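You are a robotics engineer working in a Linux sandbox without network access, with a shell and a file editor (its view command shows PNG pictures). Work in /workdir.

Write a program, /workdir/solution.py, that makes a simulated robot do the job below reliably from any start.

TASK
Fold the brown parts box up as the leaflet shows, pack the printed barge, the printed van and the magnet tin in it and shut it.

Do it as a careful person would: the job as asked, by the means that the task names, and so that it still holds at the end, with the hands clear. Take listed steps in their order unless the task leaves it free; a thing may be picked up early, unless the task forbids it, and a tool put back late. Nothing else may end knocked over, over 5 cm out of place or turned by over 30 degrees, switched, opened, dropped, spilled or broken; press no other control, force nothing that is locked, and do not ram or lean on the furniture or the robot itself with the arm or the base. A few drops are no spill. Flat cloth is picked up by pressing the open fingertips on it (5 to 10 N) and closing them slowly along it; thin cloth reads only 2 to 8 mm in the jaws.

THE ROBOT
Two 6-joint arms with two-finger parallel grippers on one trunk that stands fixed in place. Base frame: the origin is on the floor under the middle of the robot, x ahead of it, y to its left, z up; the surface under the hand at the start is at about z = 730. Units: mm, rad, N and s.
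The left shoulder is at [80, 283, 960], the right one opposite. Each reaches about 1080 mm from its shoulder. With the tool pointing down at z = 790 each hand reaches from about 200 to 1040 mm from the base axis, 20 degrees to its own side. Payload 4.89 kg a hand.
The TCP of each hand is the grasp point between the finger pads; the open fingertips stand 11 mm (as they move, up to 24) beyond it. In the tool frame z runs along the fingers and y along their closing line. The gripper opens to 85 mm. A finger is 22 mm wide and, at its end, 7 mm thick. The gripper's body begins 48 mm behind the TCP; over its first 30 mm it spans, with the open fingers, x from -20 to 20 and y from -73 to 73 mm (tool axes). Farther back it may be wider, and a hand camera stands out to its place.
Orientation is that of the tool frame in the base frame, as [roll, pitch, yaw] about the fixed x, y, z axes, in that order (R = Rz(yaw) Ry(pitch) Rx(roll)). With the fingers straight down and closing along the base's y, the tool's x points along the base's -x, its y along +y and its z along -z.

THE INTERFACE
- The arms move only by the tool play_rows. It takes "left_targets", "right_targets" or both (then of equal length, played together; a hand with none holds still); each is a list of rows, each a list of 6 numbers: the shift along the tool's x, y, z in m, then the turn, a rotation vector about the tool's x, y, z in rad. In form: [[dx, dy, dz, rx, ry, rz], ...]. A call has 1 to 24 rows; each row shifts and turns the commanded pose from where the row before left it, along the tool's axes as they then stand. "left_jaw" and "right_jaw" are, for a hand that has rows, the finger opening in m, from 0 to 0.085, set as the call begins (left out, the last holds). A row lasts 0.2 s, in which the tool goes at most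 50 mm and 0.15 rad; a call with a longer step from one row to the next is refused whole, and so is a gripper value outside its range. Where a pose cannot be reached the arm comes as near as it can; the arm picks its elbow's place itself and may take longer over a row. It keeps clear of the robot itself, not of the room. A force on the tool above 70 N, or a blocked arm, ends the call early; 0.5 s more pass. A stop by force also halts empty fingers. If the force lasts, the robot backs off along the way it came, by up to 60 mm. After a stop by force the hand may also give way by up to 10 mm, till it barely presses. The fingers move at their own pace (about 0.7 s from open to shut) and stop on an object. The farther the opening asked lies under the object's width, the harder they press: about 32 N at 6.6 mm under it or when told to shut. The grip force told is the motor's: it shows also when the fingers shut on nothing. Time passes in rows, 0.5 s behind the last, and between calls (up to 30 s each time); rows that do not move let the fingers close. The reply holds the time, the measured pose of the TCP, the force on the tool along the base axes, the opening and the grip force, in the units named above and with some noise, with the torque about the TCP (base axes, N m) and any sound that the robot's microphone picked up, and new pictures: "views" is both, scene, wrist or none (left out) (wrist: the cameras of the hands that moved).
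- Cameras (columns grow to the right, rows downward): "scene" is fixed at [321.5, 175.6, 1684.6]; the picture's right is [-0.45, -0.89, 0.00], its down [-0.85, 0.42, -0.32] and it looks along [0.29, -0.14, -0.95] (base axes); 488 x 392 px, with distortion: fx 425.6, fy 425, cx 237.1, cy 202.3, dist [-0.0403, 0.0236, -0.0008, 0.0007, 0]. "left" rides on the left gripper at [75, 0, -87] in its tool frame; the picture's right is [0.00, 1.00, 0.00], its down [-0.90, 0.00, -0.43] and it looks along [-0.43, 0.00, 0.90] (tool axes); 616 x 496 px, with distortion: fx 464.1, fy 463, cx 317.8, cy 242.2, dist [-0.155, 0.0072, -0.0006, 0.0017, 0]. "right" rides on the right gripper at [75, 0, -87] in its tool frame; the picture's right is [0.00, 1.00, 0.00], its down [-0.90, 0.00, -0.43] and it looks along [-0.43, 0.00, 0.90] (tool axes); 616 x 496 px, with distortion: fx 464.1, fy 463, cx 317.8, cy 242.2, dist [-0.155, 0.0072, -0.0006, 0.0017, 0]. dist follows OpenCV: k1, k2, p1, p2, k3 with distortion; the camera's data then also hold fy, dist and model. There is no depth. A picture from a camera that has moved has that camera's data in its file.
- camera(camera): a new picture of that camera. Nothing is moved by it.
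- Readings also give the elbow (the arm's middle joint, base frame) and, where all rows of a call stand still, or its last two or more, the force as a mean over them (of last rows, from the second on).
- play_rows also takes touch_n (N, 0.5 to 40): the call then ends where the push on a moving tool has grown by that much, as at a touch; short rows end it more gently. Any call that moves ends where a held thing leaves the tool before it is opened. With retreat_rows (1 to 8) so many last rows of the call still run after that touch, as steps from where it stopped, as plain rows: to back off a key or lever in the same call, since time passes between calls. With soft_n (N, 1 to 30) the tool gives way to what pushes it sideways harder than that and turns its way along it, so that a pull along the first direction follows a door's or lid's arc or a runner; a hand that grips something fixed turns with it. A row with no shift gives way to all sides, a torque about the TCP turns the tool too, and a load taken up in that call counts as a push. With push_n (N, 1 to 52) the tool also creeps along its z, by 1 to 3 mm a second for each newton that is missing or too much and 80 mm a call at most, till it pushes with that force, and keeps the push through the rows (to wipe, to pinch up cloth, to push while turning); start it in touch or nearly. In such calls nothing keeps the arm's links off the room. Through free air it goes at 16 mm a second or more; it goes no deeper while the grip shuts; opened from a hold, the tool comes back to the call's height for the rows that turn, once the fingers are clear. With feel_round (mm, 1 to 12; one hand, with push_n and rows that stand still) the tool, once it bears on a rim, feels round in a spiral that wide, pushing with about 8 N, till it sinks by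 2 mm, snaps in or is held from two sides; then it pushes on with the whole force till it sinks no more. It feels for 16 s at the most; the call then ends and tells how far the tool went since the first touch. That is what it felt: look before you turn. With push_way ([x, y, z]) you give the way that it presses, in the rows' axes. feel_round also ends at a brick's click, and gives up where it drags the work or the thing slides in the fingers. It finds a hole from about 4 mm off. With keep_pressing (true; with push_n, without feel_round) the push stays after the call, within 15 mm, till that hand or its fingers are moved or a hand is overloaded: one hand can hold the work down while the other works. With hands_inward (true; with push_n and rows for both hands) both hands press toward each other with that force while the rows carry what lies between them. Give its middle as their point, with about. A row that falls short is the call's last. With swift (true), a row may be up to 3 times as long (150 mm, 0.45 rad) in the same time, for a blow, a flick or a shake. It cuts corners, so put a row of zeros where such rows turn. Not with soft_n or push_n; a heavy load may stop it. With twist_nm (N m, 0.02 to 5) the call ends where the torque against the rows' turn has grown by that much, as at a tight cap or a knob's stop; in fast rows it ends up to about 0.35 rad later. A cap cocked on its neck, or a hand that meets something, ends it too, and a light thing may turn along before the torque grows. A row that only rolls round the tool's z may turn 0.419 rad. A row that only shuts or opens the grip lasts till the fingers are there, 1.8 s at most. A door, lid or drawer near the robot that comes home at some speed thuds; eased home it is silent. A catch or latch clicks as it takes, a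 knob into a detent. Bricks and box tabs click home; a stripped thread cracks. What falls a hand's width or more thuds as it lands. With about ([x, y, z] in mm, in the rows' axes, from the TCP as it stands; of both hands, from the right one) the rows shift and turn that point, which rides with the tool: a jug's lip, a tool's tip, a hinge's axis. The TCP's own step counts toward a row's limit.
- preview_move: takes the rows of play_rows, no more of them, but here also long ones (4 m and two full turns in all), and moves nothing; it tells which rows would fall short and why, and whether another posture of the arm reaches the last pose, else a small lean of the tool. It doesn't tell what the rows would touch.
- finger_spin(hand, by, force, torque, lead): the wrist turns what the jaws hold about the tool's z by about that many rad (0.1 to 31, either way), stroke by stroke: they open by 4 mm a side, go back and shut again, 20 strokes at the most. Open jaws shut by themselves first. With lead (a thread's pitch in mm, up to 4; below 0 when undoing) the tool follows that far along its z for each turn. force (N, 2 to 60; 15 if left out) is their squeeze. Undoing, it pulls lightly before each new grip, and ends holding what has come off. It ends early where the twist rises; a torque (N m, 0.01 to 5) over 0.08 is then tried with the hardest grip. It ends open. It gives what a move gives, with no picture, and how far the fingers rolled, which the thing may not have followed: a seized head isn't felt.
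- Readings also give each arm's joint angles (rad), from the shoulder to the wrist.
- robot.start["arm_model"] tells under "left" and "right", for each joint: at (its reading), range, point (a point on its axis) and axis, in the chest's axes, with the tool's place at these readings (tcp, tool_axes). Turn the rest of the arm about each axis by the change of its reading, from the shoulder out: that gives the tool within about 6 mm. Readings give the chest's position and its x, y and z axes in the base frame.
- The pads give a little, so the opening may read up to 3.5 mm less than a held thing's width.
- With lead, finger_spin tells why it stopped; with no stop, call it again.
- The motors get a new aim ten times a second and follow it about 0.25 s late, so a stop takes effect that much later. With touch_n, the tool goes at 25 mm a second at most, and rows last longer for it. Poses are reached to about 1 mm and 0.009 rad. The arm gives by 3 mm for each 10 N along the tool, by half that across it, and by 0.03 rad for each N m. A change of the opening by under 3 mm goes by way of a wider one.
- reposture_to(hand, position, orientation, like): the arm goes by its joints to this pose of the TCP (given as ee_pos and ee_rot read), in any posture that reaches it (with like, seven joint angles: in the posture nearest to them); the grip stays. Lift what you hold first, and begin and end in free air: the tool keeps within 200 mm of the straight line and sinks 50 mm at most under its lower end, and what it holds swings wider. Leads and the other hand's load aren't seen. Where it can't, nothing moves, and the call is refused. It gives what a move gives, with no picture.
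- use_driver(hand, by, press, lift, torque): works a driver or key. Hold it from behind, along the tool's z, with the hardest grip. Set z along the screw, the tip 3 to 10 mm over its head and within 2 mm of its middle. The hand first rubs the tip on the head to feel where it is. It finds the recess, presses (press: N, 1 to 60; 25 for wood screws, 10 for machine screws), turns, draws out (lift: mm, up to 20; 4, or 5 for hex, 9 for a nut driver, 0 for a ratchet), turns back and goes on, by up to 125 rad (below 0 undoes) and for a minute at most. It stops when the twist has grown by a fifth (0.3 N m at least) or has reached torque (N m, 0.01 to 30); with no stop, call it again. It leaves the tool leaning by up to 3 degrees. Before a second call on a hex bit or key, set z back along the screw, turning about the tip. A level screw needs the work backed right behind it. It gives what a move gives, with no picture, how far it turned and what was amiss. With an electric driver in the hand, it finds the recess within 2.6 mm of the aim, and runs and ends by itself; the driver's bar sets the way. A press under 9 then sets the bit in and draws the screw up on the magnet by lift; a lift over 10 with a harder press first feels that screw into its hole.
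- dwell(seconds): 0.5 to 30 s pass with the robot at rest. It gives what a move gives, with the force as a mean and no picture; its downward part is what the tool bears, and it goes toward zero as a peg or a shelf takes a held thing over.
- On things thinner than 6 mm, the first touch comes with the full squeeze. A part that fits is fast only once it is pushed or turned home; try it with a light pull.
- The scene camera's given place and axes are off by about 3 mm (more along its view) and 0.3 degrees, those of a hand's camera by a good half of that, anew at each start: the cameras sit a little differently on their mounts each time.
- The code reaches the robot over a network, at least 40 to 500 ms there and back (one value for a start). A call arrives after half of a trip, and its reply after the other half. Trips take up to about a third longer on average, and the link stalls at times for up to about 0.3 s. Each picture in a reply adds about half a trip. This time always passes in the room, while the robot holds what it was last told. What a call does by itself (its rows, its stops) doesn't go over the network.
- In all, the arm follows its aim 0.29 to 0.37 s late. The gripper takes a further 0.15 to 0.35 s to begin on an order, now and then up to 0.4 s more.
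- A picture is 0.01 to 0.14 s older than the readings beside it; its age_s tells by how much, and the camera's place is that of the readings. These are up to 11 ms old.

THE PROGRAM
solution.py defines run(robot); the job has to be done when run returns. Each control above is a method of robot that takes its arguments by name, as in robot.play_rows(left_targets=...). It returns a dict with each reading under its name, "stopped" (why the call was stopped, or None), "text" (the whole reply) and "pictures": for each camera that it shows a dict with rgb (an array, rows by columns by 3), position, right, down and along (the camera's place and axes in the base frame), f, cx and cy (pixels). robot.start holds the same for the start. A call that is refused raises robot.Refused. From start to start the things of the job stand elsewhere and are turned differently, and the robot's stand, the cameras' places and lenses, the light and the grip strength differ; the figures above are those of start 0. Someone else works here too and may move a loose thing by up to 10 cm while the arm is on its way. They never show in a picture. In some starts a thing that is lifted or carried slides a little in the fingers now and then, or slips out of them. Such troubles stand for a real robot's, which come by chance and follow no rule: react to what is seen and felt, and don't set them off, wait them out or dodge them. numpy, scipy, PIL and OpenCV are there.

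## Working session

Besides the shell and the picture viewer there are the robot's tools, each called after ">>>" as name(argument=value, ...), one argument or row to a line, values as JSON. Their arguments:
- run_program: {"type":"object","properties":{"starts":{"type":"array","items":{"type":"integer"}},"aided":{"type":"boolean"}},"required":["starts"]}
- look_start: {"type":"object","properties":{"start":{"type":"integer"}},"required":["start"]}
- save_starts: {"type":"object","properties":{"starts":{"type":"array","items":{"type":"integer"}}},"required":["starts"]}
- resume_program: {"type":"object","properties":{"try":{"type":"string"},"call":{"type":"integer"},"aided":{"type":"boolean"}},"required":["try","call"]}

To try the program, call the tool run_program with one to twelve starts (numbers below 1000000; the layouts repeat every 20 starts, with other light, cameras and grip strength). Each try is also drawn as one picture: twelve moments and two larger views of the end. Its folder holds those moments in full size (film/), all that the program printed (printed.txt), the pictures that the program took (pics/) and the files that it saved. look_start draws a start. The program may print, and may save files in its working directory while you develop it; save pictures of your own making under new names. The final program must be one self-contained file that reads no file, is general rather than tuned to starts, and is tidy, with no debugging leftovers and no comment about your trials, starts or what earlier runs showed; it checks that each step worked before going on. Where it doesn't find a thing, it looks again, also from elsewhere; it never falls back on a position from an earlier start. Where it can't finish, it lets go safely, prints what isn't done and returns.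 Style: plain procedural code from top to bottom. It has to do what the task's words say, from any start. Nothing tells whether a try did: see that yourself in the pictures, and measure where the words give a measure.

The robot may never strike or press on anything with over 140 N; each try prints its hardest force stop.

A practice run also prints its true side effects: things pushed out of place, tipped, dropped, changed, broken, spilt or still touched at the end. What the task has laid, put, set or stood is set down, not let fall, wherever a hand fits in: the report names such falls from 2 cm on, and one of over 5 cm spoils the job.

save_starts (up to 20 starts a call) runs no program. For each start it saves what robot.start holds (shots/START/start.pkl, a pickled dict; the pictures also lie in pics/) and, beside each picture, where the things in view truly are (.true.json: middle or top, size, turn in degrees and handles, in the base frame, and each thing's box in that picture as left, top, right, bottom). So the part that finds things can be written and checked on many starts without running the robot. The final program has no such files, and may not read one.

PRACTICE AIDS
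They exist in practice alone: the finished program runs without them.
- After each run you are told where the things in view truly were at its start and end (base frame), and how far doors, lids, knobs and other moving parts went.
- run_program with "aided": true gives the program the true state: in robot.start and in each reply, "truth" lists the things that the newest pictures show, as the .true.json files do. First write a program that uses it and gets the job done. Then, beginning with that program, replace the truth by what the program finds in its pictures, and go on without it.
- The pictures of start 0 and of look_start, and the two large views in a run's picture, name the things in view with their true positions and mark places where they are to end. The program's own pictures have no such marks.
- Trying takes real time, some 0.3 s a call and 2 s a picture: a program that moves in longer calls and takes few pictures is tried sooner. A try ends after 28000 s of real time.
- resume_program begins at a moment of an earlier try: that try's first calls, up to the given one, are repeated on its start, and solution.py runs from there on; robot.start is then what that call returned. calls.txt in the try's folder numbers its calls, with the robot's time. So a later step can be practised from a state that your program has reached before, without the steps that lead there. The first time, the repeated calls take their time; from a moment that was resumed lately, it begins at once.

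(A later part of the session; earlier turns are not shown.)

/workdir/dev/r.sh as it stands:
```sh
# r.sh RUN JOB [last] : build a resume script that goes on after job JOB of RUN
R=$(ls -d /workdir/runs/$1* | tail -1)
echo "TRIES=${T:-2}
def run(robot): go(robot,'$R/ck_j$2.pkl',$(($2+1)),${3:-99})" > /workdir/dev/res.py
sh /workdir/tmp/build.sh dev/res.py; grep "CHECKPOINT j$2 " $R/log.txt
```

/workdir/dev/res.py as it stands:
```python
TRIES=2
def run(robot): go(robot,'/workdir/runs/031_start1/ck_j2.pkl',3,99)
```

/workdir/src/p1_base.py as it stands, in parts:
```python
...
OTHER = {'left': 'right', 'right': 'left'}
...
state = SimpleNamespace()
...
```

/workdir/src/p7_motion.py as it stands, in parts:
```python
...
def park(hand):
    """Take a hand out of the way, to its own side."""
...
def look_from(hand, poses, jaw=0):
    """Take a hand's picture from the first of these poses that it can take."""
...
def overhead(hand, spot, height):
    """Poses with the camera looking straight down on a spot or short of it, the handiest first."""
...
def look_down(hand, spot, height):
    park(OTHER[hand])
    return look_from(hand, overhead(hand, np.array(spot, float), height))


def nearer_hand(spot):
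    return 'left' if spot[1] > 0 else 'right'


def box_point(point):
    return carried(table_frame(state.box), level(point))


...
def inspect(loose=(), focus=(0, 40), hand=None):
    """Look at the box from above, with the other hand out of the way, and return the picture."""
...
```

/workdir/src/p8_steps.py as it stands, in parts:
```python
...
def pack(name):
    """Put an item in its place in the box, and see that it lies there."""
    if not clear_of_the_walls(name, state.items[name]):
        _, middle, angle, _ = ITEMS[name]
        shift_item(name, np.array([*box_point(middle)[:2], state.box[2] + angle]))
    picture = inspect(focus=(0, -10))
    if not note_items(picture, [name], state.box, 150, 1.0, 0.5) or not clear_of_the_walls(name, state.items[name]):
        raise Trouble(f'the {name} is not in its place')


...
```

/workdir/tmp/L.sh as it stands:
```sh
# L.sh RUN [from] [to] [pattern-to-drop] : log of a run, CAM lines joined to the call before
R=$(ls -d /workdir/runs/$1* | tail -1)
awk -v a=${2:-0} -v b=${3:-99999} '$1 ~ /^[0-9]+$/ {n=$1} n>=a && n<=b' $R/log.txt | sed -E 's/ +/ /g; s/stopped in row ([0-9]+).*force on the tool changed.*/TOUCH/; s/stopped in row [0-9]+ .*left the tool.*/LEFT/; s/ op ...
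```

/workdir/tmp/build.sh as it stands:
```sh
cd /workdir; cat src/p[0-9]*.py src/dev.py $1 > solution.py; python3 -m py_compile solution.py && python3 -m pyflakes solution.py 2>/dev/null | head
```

```bash
cd /workdir && cat src/p7_motion.py
```

```text
# -------------------------------------------------------------------------------------- motion

def apart(first, second):
    """The shift and the turn (a rotation vector in the first pose's axes) between two poses."""
    return second[:3, 3] - first[:3, 3], Rotation.from_matrix(first[:3, :3].T @ second[:3, :3]).as_rotvec()


def split_rows(paths, stride):
    """Cut the hands' paths into rows of equal number, with the pose that each row ends at."""
    rows, reached = {hand: [] for hand in paths}, {hand: [state.aim[hand]] for hand in paths}
    for targets in zip(*paths.values()):
        gaps = {hand: apart(reached[hand][-1], target) for hand, target in zip(paths, targets)}
        count = 1 + int(max(max(np.linalg.norm(shift) / stride, np.linalg.norm(turn) / 0.13)
                            for shift, turn in gaps.values()) - 1e-6)
        for hand, (shift, turn) in gaps.items():
            for _ in range(count):
                position, axes = reached[hand][-1][:3, 3], reached[hand][-1][:3, :3]
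                rows[hand].append(np.r_[axes.T @ shift / count / 1000, turn / count].tolist())
                axes = axes @ Rotation.from_rotvec(turn / count).as_matrix()
                reached[hand].append(pose(position + shift / count, axes))
    return rows, reached


def play(paths, stride=40, jaw=None, **options):
    """Move the hands through their poses, `stride` mm a row; true if an asked-for touch ended it."""
    rows, reached = split_rows(paths, stride)
    count = len(next(iter(rows.values())))
    for first in range(0, count, 24):
        arguments = {hand + '_targets': rows[hand][first:first + 24] for hand in paths}
        if jaw is not None:
            arguments.update({hand + '_jaw': jaw / 1000 for hand in paths})
        try:
            state.reading = state.robot.play_rows(**arguments, **options)
        except state.robot.Refused as refusal:
            raise Trouble(str(refusal))
        stopped = state.reading['stopped']
        for hand in paths:
            state.aim[hand] = measured(hand) if stopped else reached[hand][min(first + 24, count)]
        if stopped and 'left the tool' in stopped:
            if state.load:
                raise Trouble(f'the {state.load} slipped out of the fingers')
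            return play({hand: path[-1:] for hand, path in paths.items()}, stride, jaw, **options)
        if stopped and 'touch_n' not in options:
            raise Trouble(stopped)
        if stopped:
            return True
    return False


def move(hand, poses, stride=40, rest=0, **options):
    """Move one hand through poses and keep it at the last for `rest` rows."""
    poses = list(np.reshape(poses, (-1, 4, 4)))
    return play({hand: poses + poses[-1:] * rest}, stride, **options)


def nudge(hand, offset, stride=40, **options):
    return move(hand, shifted(state.aim[hand], offset), stride, **options)


def glide(hand, poses, stride=40, **options):
    """A move that ends in free air, where the arm's small offset and the force's zero are taken anew."""
    move(hand, poses, stride, rest=3, **options)
    if np.linalg.norm(apart(state.aim[hand], measured(hand))[0]) > 20:
        raise Trouble(f'the {hand} arm fell short')
    state.aim[hand], state.zero[hand] = measured(hand), np.array(state.reading[hand + '_force'])


def wait(seconds):
    state.reading = state.robot.dwell(seconds=seconds)


def force(hand, direction):
    """The force on a hand along a direction of the box frame."""
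    return (state.reading[hand + '_force'] - state.zero[hand]) @ placed(np.eye(4))[:3, :3] @ direction


def opening(hand):
    return state.reading[hand + '_opening']


def placed(poses):
    """Poses of the box frame in the base frame."""
    return table_frame(state.box) @ poses


def blend(hand, start, end):
    """Poses from one to the other, with the wrist spinning the way that keeps it inside its range."""
    spins = arm_joints(hand, np.array([start, end])).spin
    tilt = np.degrees(np.linalg.norm(end[:3, 2] - start[:3, 2]))
    count = 2 + int(max(np.linalg.norm(end[:3, 3] - start[:3, 3]) / 35, (abs(spins[1] - spins[0]) + tilt) / 6))
    poses = np.linspace(start, end, count)
    along = poses[:, :3, 2] = unit(poses[:, :3, 2])
    link = arm_joints(hand, poses).link
    cos, sin = heading(np.linspace(*spins, count))[:, :, None]
    poses[:, :3, 0] = -link * cos - np.cross(along, link) * sin
    poses[:, :3, 1] = np.cross(along, poses[:, :3, 0])
    return poses[1:]


def things(without=None):
    """Point clouds of all that a hand must keep clear of."""
    points = [item_points(name, place) for name, place in state.items.items() if name != without]
    if state.box is not None:
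        points.append(carried(table_frame(state.box), box_points(state.folds)))
    return [state.scenery] + ([cKDTree(np.concatenate(points))] if points else [])


def routes(hand, start, end):
    """Waypoints worth trying between two poses, the plainest first."""
    def above(point, height):
        return raised(point, max(0, state.table + height - point[2, 3]))

    yield [start, end]
    if state.load:
        for angle in (-90, -45, -135, 0, 180):
            via = pose(level(state.box[:2] + 170 * heading(state.box[2] + angle), start[2, 3]), end[:3, :3])
            if on_map(state.room, via[:3, 3]) > 10:
                yield [start, via, end]
    for height in (130, 220, 310):
        yield [start, above(start, height), above(end, height), end]
    for height in (220, 310):
        for x, y in ((0, 130), (-130, 130), (-130, 0), (-130, 260), (0, 260), (130, 130)):
            aside = (x, y * HANDS[hand], 0)
            first, last = above(start, height), above(end, height)
            yield [start, first, shifted(first, aside), shifted(last, aside), last, end]


def travel(hand, target, jaw=None):
    """Take a hand to a pose through free air."""
    start, obstacles, other = state.aim[hand], things(state.load), spheres_now(OTHER[hand])
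    width = np.clip(max(opening(hand), jaw or 0), 0, 85)
    options = []
    for route in routes(hand, start, target):
        legs = [blend(hand, a, b) for a, b in zip(route, route[1:]) if not np.allclose(a, b)]
        path = np.concatenate([start[None], *legs, target[None]])
        room = clearance(hand, path, width, obstacles, other)
        steps = np.arange(len(path))
        wanted = np.minimum(np.minimum(room[0] + steps, room[-1] + steps[::-1]) - 2, 25 if state.load else 12)
        options.append(((room - wanted).min(), path[1:]))
        if options[-1][0] >= 0:
            break
    margin, path = max(options, key=lambda option: option[0])
    if margin < -12:
        raise Trouble(f'the {hand} hand has no free way')
    glide(hand, path, jaw=jaw)


def park(hand):
    """Take a hand out of the way, to its own side."""
    for x, y in ((310, 480), (230, 660), (110, 780)):
        spot = np.array([x, y * HANDS[hand]])
        if state.box is None or np.linalg.norm(spot - state.box[:2]) > 430:
            break
    target = pose(level(spot, state.table + 320), tool_axes((60, 420 * HANDS[hand]) - spot))
    if np.linalg.norm(apart(state.aim[hand], target)[0]) > 20:
        travel(hand, target)


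def withdraw(hand, height=70):
    """Lift a hand straight off the work."""
    glide(hand, raised(state.aim[hand], height), 15)


def pin(hand, hold, push=25):
    """Press the box down with shut fingers, from a pose just over it, and keep pressing."""
    travel(hand, raised(backed(hold, 50), 15), jaw=0)
    if move(hand, hold, 10, touch_n=5):
        raise Trouble('the box is not where it was seen')
    state.pinning = hand
    move(hand, state.aim[hand], rest=2, push_n=push, push_way=(-hold[2, :3]).tolist(), keep_pressing=True)
    if not 2 < hold[2, 3] - measured(hand)[2, 3] < 22:
        raise Trouble('the box is not where it was seen')


def unpin():
    hand, state.pinning = state.pinning, None
    if hand:
        state.aim[hand][:3, 3] = measured(hand)[:3, 3]
        glide(hand, raised(state.aim[hand], 22))


# ------------------------------------------------------------------------------------- looking

def take_picture(name):
    picture = dict(state.robot.camera(camera=name)['pictures'][name], name=name)
    picture['position'] = picture['position'] + state.mounts[name] @ [picture['right'], picture['down']]
    picture['arms'] = [(centre, radius + 4) for centres, radii, _ in map(spheres_now, HANDS)
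                       for centre, radius in zip(centres[0], radii)]
    return picture


def look_from(hand, poses, jaw=0):
    """Take a hand's picture from the first of these poses that it can take."""
    room = clearance(hand, np.array(poses), jaw, things(), spheres_now(OTHER[hand]))
    if room.max() < 0:
        raise Trouble(f'the {hand} hand cannot look there')
    travel(hand, poses[np.argmax(np.minimum(room, 10))], jaw)
    return take_picture(hand)


def overhead(hand, spot, height):
    """Poses with the camera looking straight down on a spot or short of it, the handiest first."""
    found = []
    for short in (0, 70, 140):
        above = level(spot[:2] + short * unit((60, 420 * HANDS[hand]) - spot[:2]), state.table + height)
        poses = np.array([pose(above - axes @ (75, 0, -87), axes)
                          for axes in (tool_axes(heading(angle), -25) for angle in range(0, 360, 30))])
        found += list(poses[np.argsort(abs(arm_joints(hand, poses).spin))])
    return found


def look_down(hand, spot, height):
    park(OTHER[hand])
    return look_from(hand, overhead(hand, np.array(spot, float), height))


def nearer_hand(spot):
    return 'left' if spot[1] > 0 else 'right'


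def box_point(point):
    return carried(table_frame(state.box), level(point))


def see_box(picture, loose=()):
    """Find the box in a picture, near where it was or else anywhere; true if it was found."""
    sure, fair = (0.55, 0.45) if picture['name'] == 'scene' else (0.8, 0.6)
    fits = [] if state.box is None else [fit_box(picture, state.box, state.folds, loose)]
    if not fits or fits[0].agreement < sure:
        middle, half = (MAP_MIDDLE, 550) if state.box is None else (state.box, 200)
        fits += [fit_box(picture, place, state.folds, loose) for place in search_box(picture, middle, half)]
    best = max(fits, key=lambda fit: fit.agreement)
    if best.agreement < fair:
        return False
    state.box, state.folds, state.colours[picture['name']] = best.place, best.folds, best.colour
    return True


def inspect(loose=(), focus=(0, 40), hand=None):
    """Look at the box from above, with the other hand out of the way, and return the picture."""
    hand = hand or nearer_hand(state.box)
    for hand, height in ((hand, 380), (OTHER[hand], 460)):
        picture = look_down(hand, box_point(focus), height)
        if see_box(picture, loose):
            note_items(picture, list(state.items), state.box, 330, 0.6)
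            return picture
    raise Trouble('the box is not to be seen')


def inspect_aslant(loose):
    """Look at the box from its side, where a lid that stands ajar shows against the table."""
    hand = nearer_hand(state.box)
    park(OTHER[hand])
    views = []
    for angle in (0, 180, 25, 155, -25, 205, 50, 130, 90):
        axes = tool_axes(heading(angle), 20)
        views.append(pose(level(230 * heading(angle), 260) - axes @ (75, 0, -87), axes))
    if not see_box(look_from(hand, placed(np.array(views))), loose):
        raise Trouble('the box is not to be seen')


def camera_plane(picture):
    return np.array([picture['right'], picture['down']])[:, :2]


def set_camera_right(picture, shift):
    """Correct a camera's place so that what it showed moves by this shift."""
    state.mounts[picture['name']] = state.mounts[picture['name']] + camera_plane(picture) @ shift
    picture['position'] = picture['position'] + level(shift)


def calibrate():
    """Set the hands' cameras right by views of the blank from opposite sides; return the views."""
    hand = nearer_hand(state.box)
    for _ in range(3):
        pictures, places = [look_down(hand, box_point((0, 49)), 460)], []
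        across = state.aim[hand][:3, 0]
        poses = overhead(hand, box_point((0, 49)), 460)
        pictures.append(look_from(hand, sorted(poses, key=lambda view: round(view[:3, 0] @ across))))
        pictures.append(look_down(OTHER[hand], box_point((0, 49)), 460))
        for picture in pictures:
            if see_box(picture):
                places.append(state.box[:2])
        if len(places) == 3 and np.ptp(places, axis=0).max() < 14:
            first, second = camera_plane(pictures[0]).T, camera_plane(pictures[1]).T
            true_place = places[0] + first @ np.linalg.lstsq(first - second, places[1] - places[0], None)[0]
            set_camera_right(pictures[1], true_place - places[1])
            set_camera_right(pictures[2], true_place - places[2])
            state.box[:2] = true_place
            return pictures[1:]
    raise Trouble('the views of the box do not agree')


def survey():
    """Find the blank, set the cameras right by it, and map the table."""
    for hand in HANDS:
        glide(hand, raised(state.aim[hand], max(0, state.table + 320 - state.aim[hand][2, 3])), jaw=0)
        park(hand)
    spots = [(550, 0), (500, -300), (500, 300), (350, -150), (700, -150)]
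    found = see_box(take_picture('scene'))
    while spots and not found:
        spot = spots.pop(0)
        found = see_box(look_down(nearer_hand(spot), spot, 520))
    if not found:
        raise Trouble('the box is not to be seen')
    pictures = calibrate()
    for hand in HANDS:
        park(hand)
    scene = take_picture('scene')
    place = state.box
    if see_box(scene) and np.linalg.norm(place[:2] - state.box[:2]) < 25:
        set_camera_right(scene, place[:2] - state.box[:2])
        state.box = place
    for picture in pictures + [scene]:
        add_to_map(picture)
    finish_map()
    return scene


def note_items(picture, names, middle, half, scale, least=0.62):
    """Note those of these items that the picture shows, and return their names."""
    found = find_items(picture, names, middle, half, scale, least)
    state.items.update(found)
    return set(found)


def locate_items(names, scene=None):
    """Find these items on the table: with the scene camera, or else with the hands' cameras."""
    if scene is None:
        for hand in HANDS:
            park(hand)
        scene = take_picture('scene')
    missing = set(names) - note_items(scene, names, state.box, 620, 0.5)
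    spots = [state.box[:2] + 270 * heading(angle) for angle in range(0, 360, 45)] + [state.box[:2]]
    spots.sort(key=lambda spot: -on_map(state.room, spot))
    for spot in [state.items[name][:2] for name in missing if name in state.items] + spots:
        if missing and on_map(distance_from(state.support), spot) < 40 * CELL:
            picture = look_down(nearer_hand(spot), spot, 460)
            add_to_map(picture)
            finish_map()
            missing -= note_items(picture, missing, spot, 400, 0.7, 0.5)
    if missing:
        raise Trouble(f'the {" and the ".join(missing)} cannot be found')
    for name in names:
        spot = np.int32((state.items[name][:2] - MAP_MIDDLE + MAP_HALF) * CELL)
        state.bare |= cv2.circle(np.zeros(state.bare.shape, np.uint8), spot, int(45 * CELL), 1, -1) > 0
    finish_map()
```

```bash
cd /workdir && ls runs/034_start1 | head -30; ls runs/034_start1/pics | tail -20; grep -n CHECKPOINT runs/034_start1/log.txt; DROP='(l|r)(b|f)e=[0-9-]+ ?' sh tmp/L.sh 034 290 999 | tail -90
```

```text
calls.txt
ck_j3.pkl
ck_j4.pkl
ck_j5.pkl
ck_j6.pkl
ck_j7.pkl
ck_j8.pkl
ck_j9.pkl
film
film.png
log.txt
pics
printed.txt
solution.py
347_right.json
347_right.png
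359_right.json
359_right.png
362_left.json
362_left.png
374_right.json
374_right.png
376_right.json
376_right.png
386_right.json
386_right.png
388_scene.json
388_scene.png
390_right.json
390_right.png
392_right.json
392_right.png
394_right.json
394_right.png
54:== CHECKPOINT j3 call 149
123:== CHECKPOINT j4 call 198
156:== CHECKPOINT j5 call 224
186:== CHECKPOINT j6 call 246
243:== CHECKPOINT j7 call 295
262:== CHECKPOINT j8 call 308
282:== CHECKPOINT j9 call 322

290 glide r [ 4. -80.9 69.1] F[-0.4 0.2 -0.4] 
291 glide r [ 3.3 -79.1 128.8] F[-0. 0.3 -0.1] 
292 glide l [-471.1 201.4 298.3] F[0. 0.6 0.4] 
293 glide l [-530. 205.4 319.8] F[ 1.4 0.5 -0.8] 
294 glide r [ 6.5 30.2 270.8] F[ 0.4 -0.1 0.5] | bw=47 fw=89 iw=98 llw=98 l=33 lf=51 rlw=95 rs=89 wt=81
 fit 0.94 [527.1 -47.2 312.6] {'bw': 47, 'l': 35} 0.3s
 SEE right True err [ 3.1 -0.2] -0.4
 ITEMS ['van', 'barge', 'tin'] van (array([-1.9, 0.8]), -2) barge (array([-0.2, -2.9]), 5)
== CHECKPOINT j7 call 295
296 glide r [208.5 4.5 137.8] F[-0.9 0.3 0.1] op84.9 | bw=47 fw=89 iw=98 l=33 lf=51 rlw=95 rs=89 wt=81
 ITEMS ['van'] van (array([-0.9, 0.8]), 1)
298 glide r [209.7 6. 87.1] F[-0.3 -0.2 0.2] op45.9 
299 pick r [209.8 6. 27. ] F[-0.1 -0.4 0.3] op45.9 
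300 pick r [209.7 6. 27.2] F[0.2 0.4 0.8] op23.8 
301 glide r [210.6 5.9 91.2] F[-0.4 -0. -1.1] op23.8 
302 glide r [ 48.8 -13.1 129. ] F[-0.6 -0.2 -0.3] op23.8 
303 glide r [ 25.7 -16.2 91.7] F[-0.7 -0.3 -0.2] op23.8 
304 set_down r [ 28.2 -15.8 29.9] F[-0.3 0.4 0. ] op23.8 TOUCH
305 set_down r [ 28.3 -15.9 29.9] F[-0.2 0.1 -0.5] op33.4 
306 glide r [ 29. -16.9 109.8] F[ 0.7 -0.1 0.5] op33.4 
307 glide r [ 6.1 20.9 269.6] F[-0. 0.7 0.6] | bw=47 fw=89 iw=98 llw=98 l=33 lf=51 rlw=95 rs=89 wt=81
 fit 0.92 [526.6 -47.4 312.9] {} 0.2s
 SEE right True err [ 2.6 -0.4] -0.1
 ITEMS ['van', 'barge', 'tin'] van (array([-0.7, -1.1]), -1) barge (array([ 0.9, -4.8]), 8)
 ITEMS ['van'] van (array([-0.4, -1.4]), -1)
== CHECKPOINT j8 call 308
309 glide r [ 171.6 -453. 321.4] F[ 0.6 0.1 -0.5] 
310 glide l [-228.5 64.7 136.6] F[0.2 0.4 0.6] op85.1 | bw=47 fw=89 iw=98 llw=98 ls=89 l=33 lf=51 wt=81
 ITEMS ['barge'] barge (array([ 0.9, -0.8]), -1)
312 glide l [-229. 69.2 88.5] F[-0.1 0.1 0. ] op53.0 
313 pick l [-230.5 68.1 27.1] F[ 0.2 -0.1 -0.2] op53.0 
314 pick l [-230.5 68.1 27.4] F[0.1 0.7 0.7] op30.9 
315 glide l [-231.6 67.6 90.5] F[ 0.3 0. -0.7] op30.9 
316 glide l [-39.8 3.5 90.1] F[-0.3 0.1 -0.7] op30.9 
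317 set_down l [-39.5 4.3 30.1] F[0.2 0.5 0.9] op30.9 TOUCH
318 set_down l [-39.5 4.3 30.2] F[-0.9 0.4 -0.4] op40.4 
319 glide l [-40.2 4.3 109.3] F[-0.7 -0.2 0.8] op40.4 
320 glide l [-531.5 202. 320.9] F[0.2 1.1 0.6] op40.4 
321 glide r [ 8. 21.9 269.3] F[-0.1 0.1 -0.1] | bw=47 fw=89 iw=98 llw=98 l=33 lf=51 rlw=95 rs=89 wt=81
 fit 0.92 [527.1 -47.6 313.1] {} 0.2s
 SEE right True err [ 3.1 -0.6] 0.1
 ITEMS ['van', 'barge', 'tin'] van (array([-0.2, -1.2]), -1) barge (array([2.5, 1.8]), -1)
 ITEMS ['barge'] barge (array([1.1, 1.4]), -1)
== CHECKPOINT j9 call 322
323 glide r [373. 86.3 133.6] F[-0.4 -0.2 -0.4] op85.1 | bw=47 l=33 lf=51 rlw=95 rs=89
 ITEMS ['tin'] tin (array([ 0.6, -0.2]), 1)
325 glide r [372.9 86.7 85.5] F[ 0.1 -0.6 -0.7] op76.6 
326 pick r [371.9 85.4 22. ] F[ 0.2 -0.4 0. ] op76.6 
327 pick r [371.9 85.4 22.3] F[-0.4 0.3 0.3] op54.5 
328 glide r [371.3 86.4 85.1] F[ 0.1 0.1 -0.7] op54.5 
329 glide r [28.5 27. 87.9] F[-0.4 0.3 -0.5] op54.5 
330 set_down r [26. 25.3 25.5] F[ 0.3 -0.1 -1.1] op54.5 TOUCH
331 set_down r [26.1 25.2 25.5] F[0.1 0.1 0.7] op63.8 
332 glide r [ 25.7 25.6 105.1] F[-0.3 -0.5 -0.1] op63.8 
333 glide r [ 7.1 20.4 269.2] F[-0. 1. -0.5] | bw=47 fw=89 iw=98 llw=98 l=33 lf=51 rlw=95 rs=89 wt=81
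 fit 0.92 [527. -47.4 312.8] {} 0.1s
 SEE right True err [ 3. -0.4] -0.2
 ITEMS ['van', 'barge', 'tin'] van (array([-0.4, -1.1]), -1) barge (array([2.3, 1.9]), -1)
 ITEMS ['tin']
!! pack: the tin is not in its place
335 glide r [ 168.5 -453.7 323. ] F[ 0.6 0.3 -0.2] | 
 fit 0.76 [526.9 -48.8 313.2] {} 0.1s
 SEE scene True err [ 2.9 -1.8] 0.2
337 glide r [ 8.2 68.8 266.1] F[ 0.6 -0.1 -0.7] | bw=47 iw=98 llw=98 ls=89 l=33 lf=51 rlw=95 rs=89 wt=81
 fit 0.87 [526.4 -47.9 312.3] {} 0.1s
 SEE right True err [ 2.4 -0.9] -0.7
 ITEMS ['van', 'barge', 'tin'] van (array([-1. , -1.5]), -1) barge (array([1.7, 1.5]), -1) tin (array([-1. , -0.5]), 0)
 ITEMS ['van', 'barge', 'tin'] van (array([ 2.4, -1.9]), 2) tin (array([-1.6, -0.9]), 6)
339 glide r [-32.2 36.1 350.5] F[ 0.1 -0.3 0. ] | bw=47 fw=89 iw=98 llw=98 ls=89 l=33 lf=51 rlw=95 wt=81
 ITEMS ['barge'] barge (array([-2.6, -2.8]), -1)
341 glide r [ 5.7 21.6 269.2] F[ 0.4 1.1 -0.1] | bw=47 fw=89 iw=98 llw=98 l=33 lf=51 rlw=95 rs=89 wt=81
 fit 0.92 [526.5 -47.7 312.5] {} 0.1s
 SEE right True err [ 2.5 -0.7] -0.5
 ITEMS ['van', 'barge', 'tin'] van (array([-0.8, -1.4]), 2) barge (array([1.8, 1.6]), -1)
 ITEMS ['tin']
!! pack: the tin is not in its place
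Traceback (most recent call last):
 File "solution.py", line 1642, in go
 persevere(*job[1:]); checkpoint('j%d'%i)
 ~~~~~~~~~^^^^^^^^^^
 File "solution.py", line 1539, in persevere
 return action(*arguments)
 File "solution.py", line 1463, in pack
 raise Trouble(f'the {name} is not in its place')
<run_path>.Trouble: the tin is not in its place
```

```bash
cd /workdir && cat tmp/mo.py; cat tmp/off.py; python3 -c "
from PIL import Image
a=[Image.open('runs/034_start1/pics/%s.png'%n) for n in ('386_right','390_right')]
W=Image.new('RGB',(1232,496))
for i,x in enumerate(a): W.paste(x,(616*i,0))
W.save('tmp/a.png')"
```

```text
import sys,glob,cv2,numpy as np
# mo.py run cam from to cols scale
run=sorted(glob.glob(f'runs/{sys.argv[1]}*'))[-1]; cam=sys.argv[2]
f=[x for x in sorted(glob.glob(f'{run}/pics/*{cam}.png')) if '/000_' not in x]
a=int(sys.argv[3]); b=int(sys.argv[4]); f=f[a:(b if b else None)]; cols=int(sys.argv[5]); sc=float(sys.argv[6])
ims=[]
for x in f:
    i=cv2.resize(cv2.imread(x),(int(616*sc),int(496*sc)),interpolation=cv2.INTER_AREA); cv2.putText(i,x.split('/')[-1][:-4],(4,16),0,0.5,(0,0,255),1); ims.append(i)
while len(ims)%cols: ims.append(ims[0]*0)
cv2.imwrite('tmp/a.png',np.vstack([np.hstack(ims[i:i+cols]) for i in range(0,len(ims),cols)]))
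import sys,glob,pickle,json,time,numpy as np,cv2
np.set_printoptions(suppress=True,precision=1,linewidth=200)
exec(''.join(open(f).read() for f in sorted(glob.glob('/workdir/src/p[0-9]*.py'))))
def start(k):
    s=pickle.load(open(f'/workdir/shots/{k}/start.pkl','rb'))
    state.reading=s; state.table=730.; state.box=None; state.folds={}
    pic=dict(s['pictures']['scene'])
    pic['arms']=[(c,r+4) for h in HANDS for C,R,_ in [spheres_now(h)] for c,r in zip(C[0],R)]
    t=json.load(open(f'/workdir/shots/{k}/pics/000_scene.true.json')); t=t['things'] if isinstance(t,dict) else t
    return pic,{x['name']:x for x in t}
def show(view):
    g=view.light-(view.tint[...,0]-view.tint[...,1])/3
    im=np.clip(np.exp(np.dstack([g-view.tint[...,1],g,g+view.tint[...,0]]))-4,0,255).astype(np.uint8)
    im[~view.seen]//=3
    return im
def mont(ims,cols,f='/workdir/tmp/a.png'):
    while len(ims)%cols: ims.append(ims[0]*0)
    cv2.imwrite(f,np.vstack([np.hstack(ims[i:i+cols]) for i in range(0,len(ims),cols)]))
def setup(k):
    pic,T=start(k); pic['name']='scene'
    b=max([fit_box(pic,p,{}) for p in search_box(pic,(550,0),550)],key=lambda x:x.agreement)
    tr=T['brown parts box']; off=np.array(tr['centre'][:2])-b.place[:2]
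    pic['position']=np.array(pic['position'])+level(off); state.box=b.place+level(off); state.colours={'scene':b.colour}
    for n in ('bare','covered','leaflets','mat'): setattr(state,n,np.zeros((640,640),bool))
    add_to_map(pic); finish_map()
    return pic,T
NAMES={'van':'printed van','tin':'magnet tin','barge':'printed barge'}
```

View /workdir/tmp/a.png

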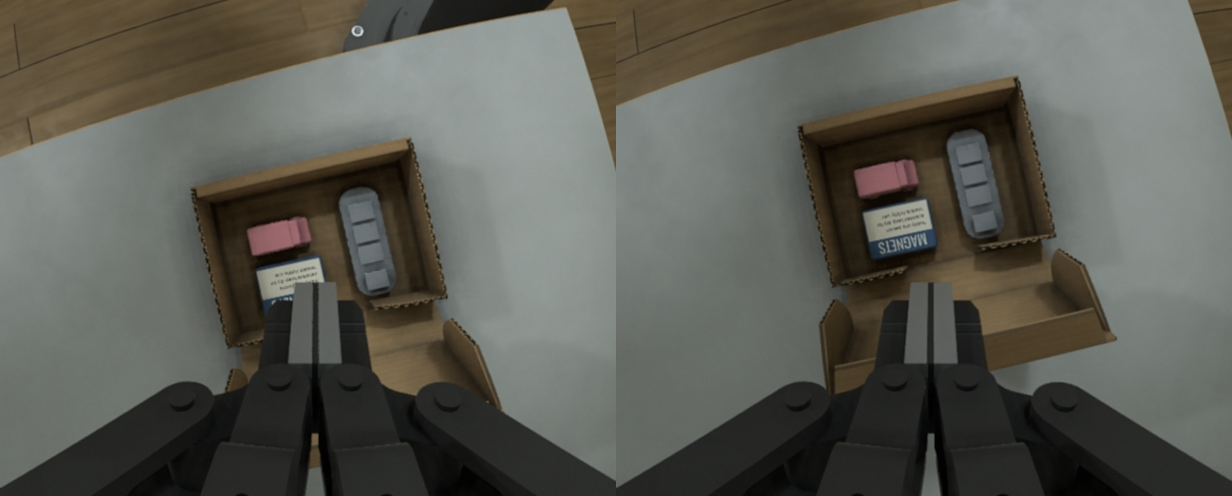

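```bash
cd /workdir && python3 - <<'E'
import re
p='src/p7_motion.py'; s=open(p).read()
s=s.replace("""def look_down(hand, spot, height):
    park(OTHER[hand])
    return look_from(hand, overhead(hand, np.array(spot, float), height))""","""def look_down(hand, spot, height, jaw=0):
    park(OTHER[hand])
    return look_from(hand, overhead(hand, np.array(spot, float), height), jaw)""")
s=s.replace("""def inspect(loose=(), focus=(0, 40), hand=None):""","""def inspect(loose=(), focus=(0, 40), jaw=0):""")
s=s.replace("""    hand = hand or nearer_hand(state.box)
    for hand, height in ((hand, 380), (OTHER[hand], 460)):
        picture = look_down(hand, box_point(focus), height)""","""    hand = nearer_hand(state.box)
    for hand, height in ((hand, 380), (OTHER[hand], 460)):
        picture = look_down(hand, box_point(focus), height, jaw)""")
open(p,'w').write(s)
p='src/p8_steps.py'; s=open(p).read()
s=s.replace("picture = inspect(focus=(0, -10))","picture = inspect(focus=(0, 0), jaw=85)")
open(p,'w').write(s)
E
T=1 sh dev/r.sh 034 9
```

```text
== CHECKPOINT j9 call 322
```

>>> resume_program(
  try="034_start1",
  call=322,
  aided=true,
)

```text
start 1: the program ran to its end; ended at 1034 s after 43 calls; force stops 0; side effects: none; picture: runs/035_start1/film.png
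truly, at the start (base frame, mm): brown parts box middle [558.0, -9.0, 731.0], turned -46.0 degrees; printed barge middle [360.0, 94.0, 739.0], turned 172.0 degrees; brown parts box inside top [559.0, -7.0, 733.0], turned -46.0 degrees; printed van middle [674.0, -198.0, 739.0], turned -97.0 degrees; magnet tin middle [844.0, -260.0, 738.0], turned -115.0 degrees; parts box leaflet middle [838.0, 245.0, 863.0], turned -44.0 degrees; brown parts box lid flap middle [729.0, 157.0, 731.0], turned to 0.0 degrees (shut 90.0, open 0.0); brown parts box left lid wing middle [613.0, 174.0, 731.0], turned to 0.0 degrees (shut 90.0, open 0.0); brown parts box lid middle [676.0, 105.0, 731.0], turned to -0.0 degrees (shut 90.0, open 0.0); brown parts box left back ear middle [546.0, 124.0, 731.0], turned to 0.0 degrees (shut 90.0, open 0.0); brown parts box right lid wing middle [742.0, 39.0, 731.0], turned to 0.0 degrees (shut 90.0, open 0.0); brown parts box back wall middle [619.0, 50.0, 731.0], turned to -0.0 degrees (shut 90.0, open 0.0); brown parts box right front ear middle [568.0, -144.0, 731.0], turned to -0.0 degrees (shut 90.0, open 0.0); brown parts box right back ear middle [690.0, -25.0, 731.0], turned to 0.0 degrees (shut 90.0, open 0.0); brown parts box left side middle [486.0, 66.0, 731.0], turned to 0.0 degrees (shut 90.0, open 0.0); brown parts box right side middle [630.0, -83.0, 731.0], turned to 0.0 degrees (shut 90.0, open 0.0)
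truly, at the end (base frame, mm): brown parts box middle [523.0, -49.0, 731.0], turned -47.0 degrees; brown parts box inside top [524.0, -48.0, 733.0], turned -47.0 degrees; brown parts box right lid wing middle [577.0, -102.0, 758.0], turned to 95.4 degrees (shut 90.0, open 0.0); brown parts box right side middle [579.0, -109.0, 754.0], turned to 89.3 degrees (shut 90.0, open 0.0); brown parts box lid middle [526.0, -46.0, 775.0], turned to 91.8 degrees (shut 90.0, open 0.0); brown parts box wall top middle [480.0, -89.0, 777.0], turned to 80.4 degrees (shut 90.0, open 0.0); brown parts box lid flap middle [486.0, -84.0, 755.0], turned to 88.4 degrees (shut 90.0, open 0.0); brown parts box inner wall middle [483.0, -87.0, 755.0], turned to 98.5 degrees (shut 90.0, open 0.0); brown parts box back wall middle [568.0, -7.0, 754.0], turned to 89.8 degrees (shut 90.0, open 0.0); brown parts box front wall middle [478.0, -92.0, 754.0], turned to 89.4 degrees (shut 90.0, open 0.0); brown parts box left lid wing middle [473.0, 7.0, 759.0], turned to 97.5 degrees (shut 90.0, open 0.0); brown parts box left side middle [467.0, 10.0, 754.0], turned to 89.3 degrees (shut 90.0, open 0.0); yellow tray middle [940.0, -368.0, 742.0], turned -45.0 degrees
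truly, parts that move: brown parts box lid flap turns from 90 (shut) to 0 (open) degrees: 0 at the start, 0 to 109.6 on the way, 88.4 at the end; brown parts box left lid wing turns from 90 (shut) to 0 (open) degrees: 0 at the start, 0 to 169.7 on the way, 97.5 at the end; brown parts box lid turns from 90 (shut) to 0 (open) degrees: -0 at the start, -0.2 to 91.8 on the way, 91.8 at the end; brown parts box left back ear turns from 90 (shut) to 0 (open) degrees: 0 at the start, 0 to 93.8 on the way, 93.3 at the end; brown parts box right lid wing turns from 90 (shut) to 0 (open) degrees: 0 at the start, 0 to 165.7 on the way, 95.4 at the end; brown parts box back wall turns from 90 (shut) to 0 (open) degrees: -0 at the start, -0.3 to 90.6 on the way, 89.8 at the end; brown parts box right front ear turns from 90 (shut) to 0 (open) degrees: -0 at the start, -0 to 90.9 on the way, 89.6 at the end; brown parts box right back ear turns from 90 (shut) to 0 (open) degrees: 0 at the start, 0 to 90.1 on the way, 89.5 at the end
shut_lid: the lid did not stay shut
line 1642, in go
    persevere(*job[1:]); checkpoint('j%d'%i)
    ~~~~~~~~~^^^^^^^^^^
  File "solution.py", line 1539, in persevere
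    return action(*arguments)
  File "solution.py", line 1488, in shut_lid
    raise Trouble('the lid did not stay shut')
<run_path>.Trouble: the lid did not stay shut
```

```bash
cd /workdir && DROP='(l|r)(b|f)e=[0-9-]+ ?|fw=[0-9]+ |iw=[0-9]+ |wt=[0-9]+ |[lr]s=[0-9]+ ' sh tmp/L.sh 035 322 999 XXX| head -70; ls runs/035_start1/pics | grep png | tr '\n' ' '; python3 tmp/mo.py 035 '' 1 0 4 0.6
```

```text
323 glide r [372.4 87.1 135.2] F[0.6 0.8 0.5] op85.2 | bw=47 l=33 lf=51 rlw=95 rs=89
 ITEMS ['tin'] tin (array([ 1.6, -0.2]), -2)
325 glide r [374. 87.4 85.2] F[ 0.1 0.4 -0.7] op76.4 
326 pick r [373.8 85.2 23.5] F[-0.2 -0.5 -0.6] op76.4 
327 pick r [373.7 85.4 23.9] F[ 0.1 -0.2 2.7] op54.4 
328 glide r [372.4 87.2 86.2] F[-0.6 0.3 -0.4] op54.4 
329 glide r [29.5 25.2 90.1] F[-0.1 -0. 0. ] op54.4 
330 set_down r [26.9 26. 27. ] F[-0.6 0.4 -0.2] op54.4 TOUCH
331 set_down r [26.9 26. 27. ] F[0.4 0.6 0.2] op64.1 
332 glide r [ 25.6 26. 106.8] F[ 0.1 0.9 -1.2] op64.1 
333 glide r [ 7. 30.6 269.2] F[0.1 0. 0.4] op85.1 | bw=47 llw=98 l=33 lf=51 rlw=95 wt=81
 fit 0.87 [526.6 -47.6 312.7] {} 0.2s
 SEE right True err [ 2.6 -0.6] -0.3
 ITEMS ['van', 'barge', 'tin'] van (array([-0.7, -1.3]), 2) barge (array([2., 1.]), -1) tin (array([-1.4, 0. ]), -2)
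 ITEMS ['tin'] tin (array([-0.4, 0.4]), 1)
== CHECKPOINT j10 call 334
 PLACE [526.6 -47.6 312.7] [0. 0. 0.] 0s
335 glide r [ 1. -113.7 122.5] F[-0.6 -0.5 1.1] 
336 pin r [ -1.5 -80.2 71.2] F[-0.1 -0.5 -0.1] 
337 pin r [ -1.8 -81.7 61.9] F[-1.7 -6.4 18.5] 
338 glide l [-125.9 58.8 253.9] F[-0.3 -0.8 -0.9] 
339 glide l [ -1.1 17.6 231.2] F[-0.3 0.7 0.9] | l=33 lf=51 wt=81
 fit 0.76 [526.1 -43.9 312.7] {} 0.2s
 fit 0.75 [526. -43.5 313.1] {} 0.2s
 fit 0.29 [553.7 -14. 132.1] {} 0.2s
 SEE left True err [1.1 3.1] -0.3
341 glide l [ 0.1 161.4 118.4] F[-0.8 -0.1 0.8] 
342 glide<shut_lid l [ 0.3 131.5 62.7] F[-0.2 -0.2 -0.2] 
343 shut_lid l [ 1.1 36.4 95.3] F[-1.3 -1.1 0.3] 
344 shut_lid l [ 0.8 32.7 97.7] F[-0.3 0.1 0.6] | bw=90 llw=98 l=54 lf=51 rlw=95 wt=81
346 glide r [ 2.2 -81.7 71.7] F[-0.1 0.5 -0.4] 
347 glide<shut_lid r [ 2. -99.3 88.3] F[-0.1 -0.1 0.5] 
348 glide<shut_lid r [ 0.1 -97.4 106.7] F[ 0.6 -0.3 -0.6] | bw=90 llw=98 l=54 lf=51 rlw=95 wt=81
350 shut_lid r [ -0.1 -62.3 76. ] F[ 0.3 -2.2 0.4] | bw=90 llw=98 l=55 lf=94 rlw=95 wt=81
352 shut_lid l [ 1.2 26.8 83.1] F[0.3 3.8 8.4] | bw=90 llw=98 l=75 lf=110 rlw=95 wt=81
354 glide<shut_lid r [ -0.4 -118.7 105.2] F[-0.3 -0.3 -0.4] | bw=90 llw=98 l=79 lf=97 rlw=95 wt=81
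356 shut_lid l [ 0.7 15.5 73.3] F[-0.2 1.1 3.6] | bw=91 llw=98 l=91 rlw=95 wt=80
358 wait<shut_lid l [ 0.7 15.4 73. ] F[0.2 1.3 2.2] r [ -0.4 -118.6 105.3] F[-0.2 0.8 0.3] op0.0 
359 shut_lid l [ 0.9 14. 86.6] F[-0.4 0.5 -0.3] 
360 glide l [ 0.8 15.6 156.7] F[-0.1 1.1 0.5] 
361 glide l [-465.1 175.1 301.5] F[0.2 0.1 0.2] 
362 glide l [-530.9 197.5 322.4] F[-0.3 -0.2 -0.2] 
363 glide r [129.3 0.1 203. ] F[-0.1 -0.1 0.3] 
364 glide r [129.4 0.1 203. ] F[ 0.1 0.3 -0.2] | bw=90 llw=98 l=92 lf=88 rlw=95 wt=80
 fit 0.86 [521.8 -48.3 313.8] {'bw': 103, 'l': -2, 'f': 85} 0.4s
 SEE right True err [-1.2 0.7] 0.8
!! shut_lid: the lid did not stay shut
Traceback (most recent call last):
 File "solution.py", line 1642, in go
 persevere(*job[1:]); checkpoint('j%d'%i)
 ~~~~~~~~~^^^^^^^^^^
 File "solution.py", line 1539, in persevere
 return action(*arguments)
 File "solution.py", line 1488, in shut_lid
 raise Trouble('the lid did not stay shut')
<run_path>.Trouble: the lid did not stay shut

375_right.png 378_right.png 388_right.png 395_left.png 400_left.png 404_right.png 406_right.png 408_right.png 410_right.png 412_right.png 421_right.png 
```

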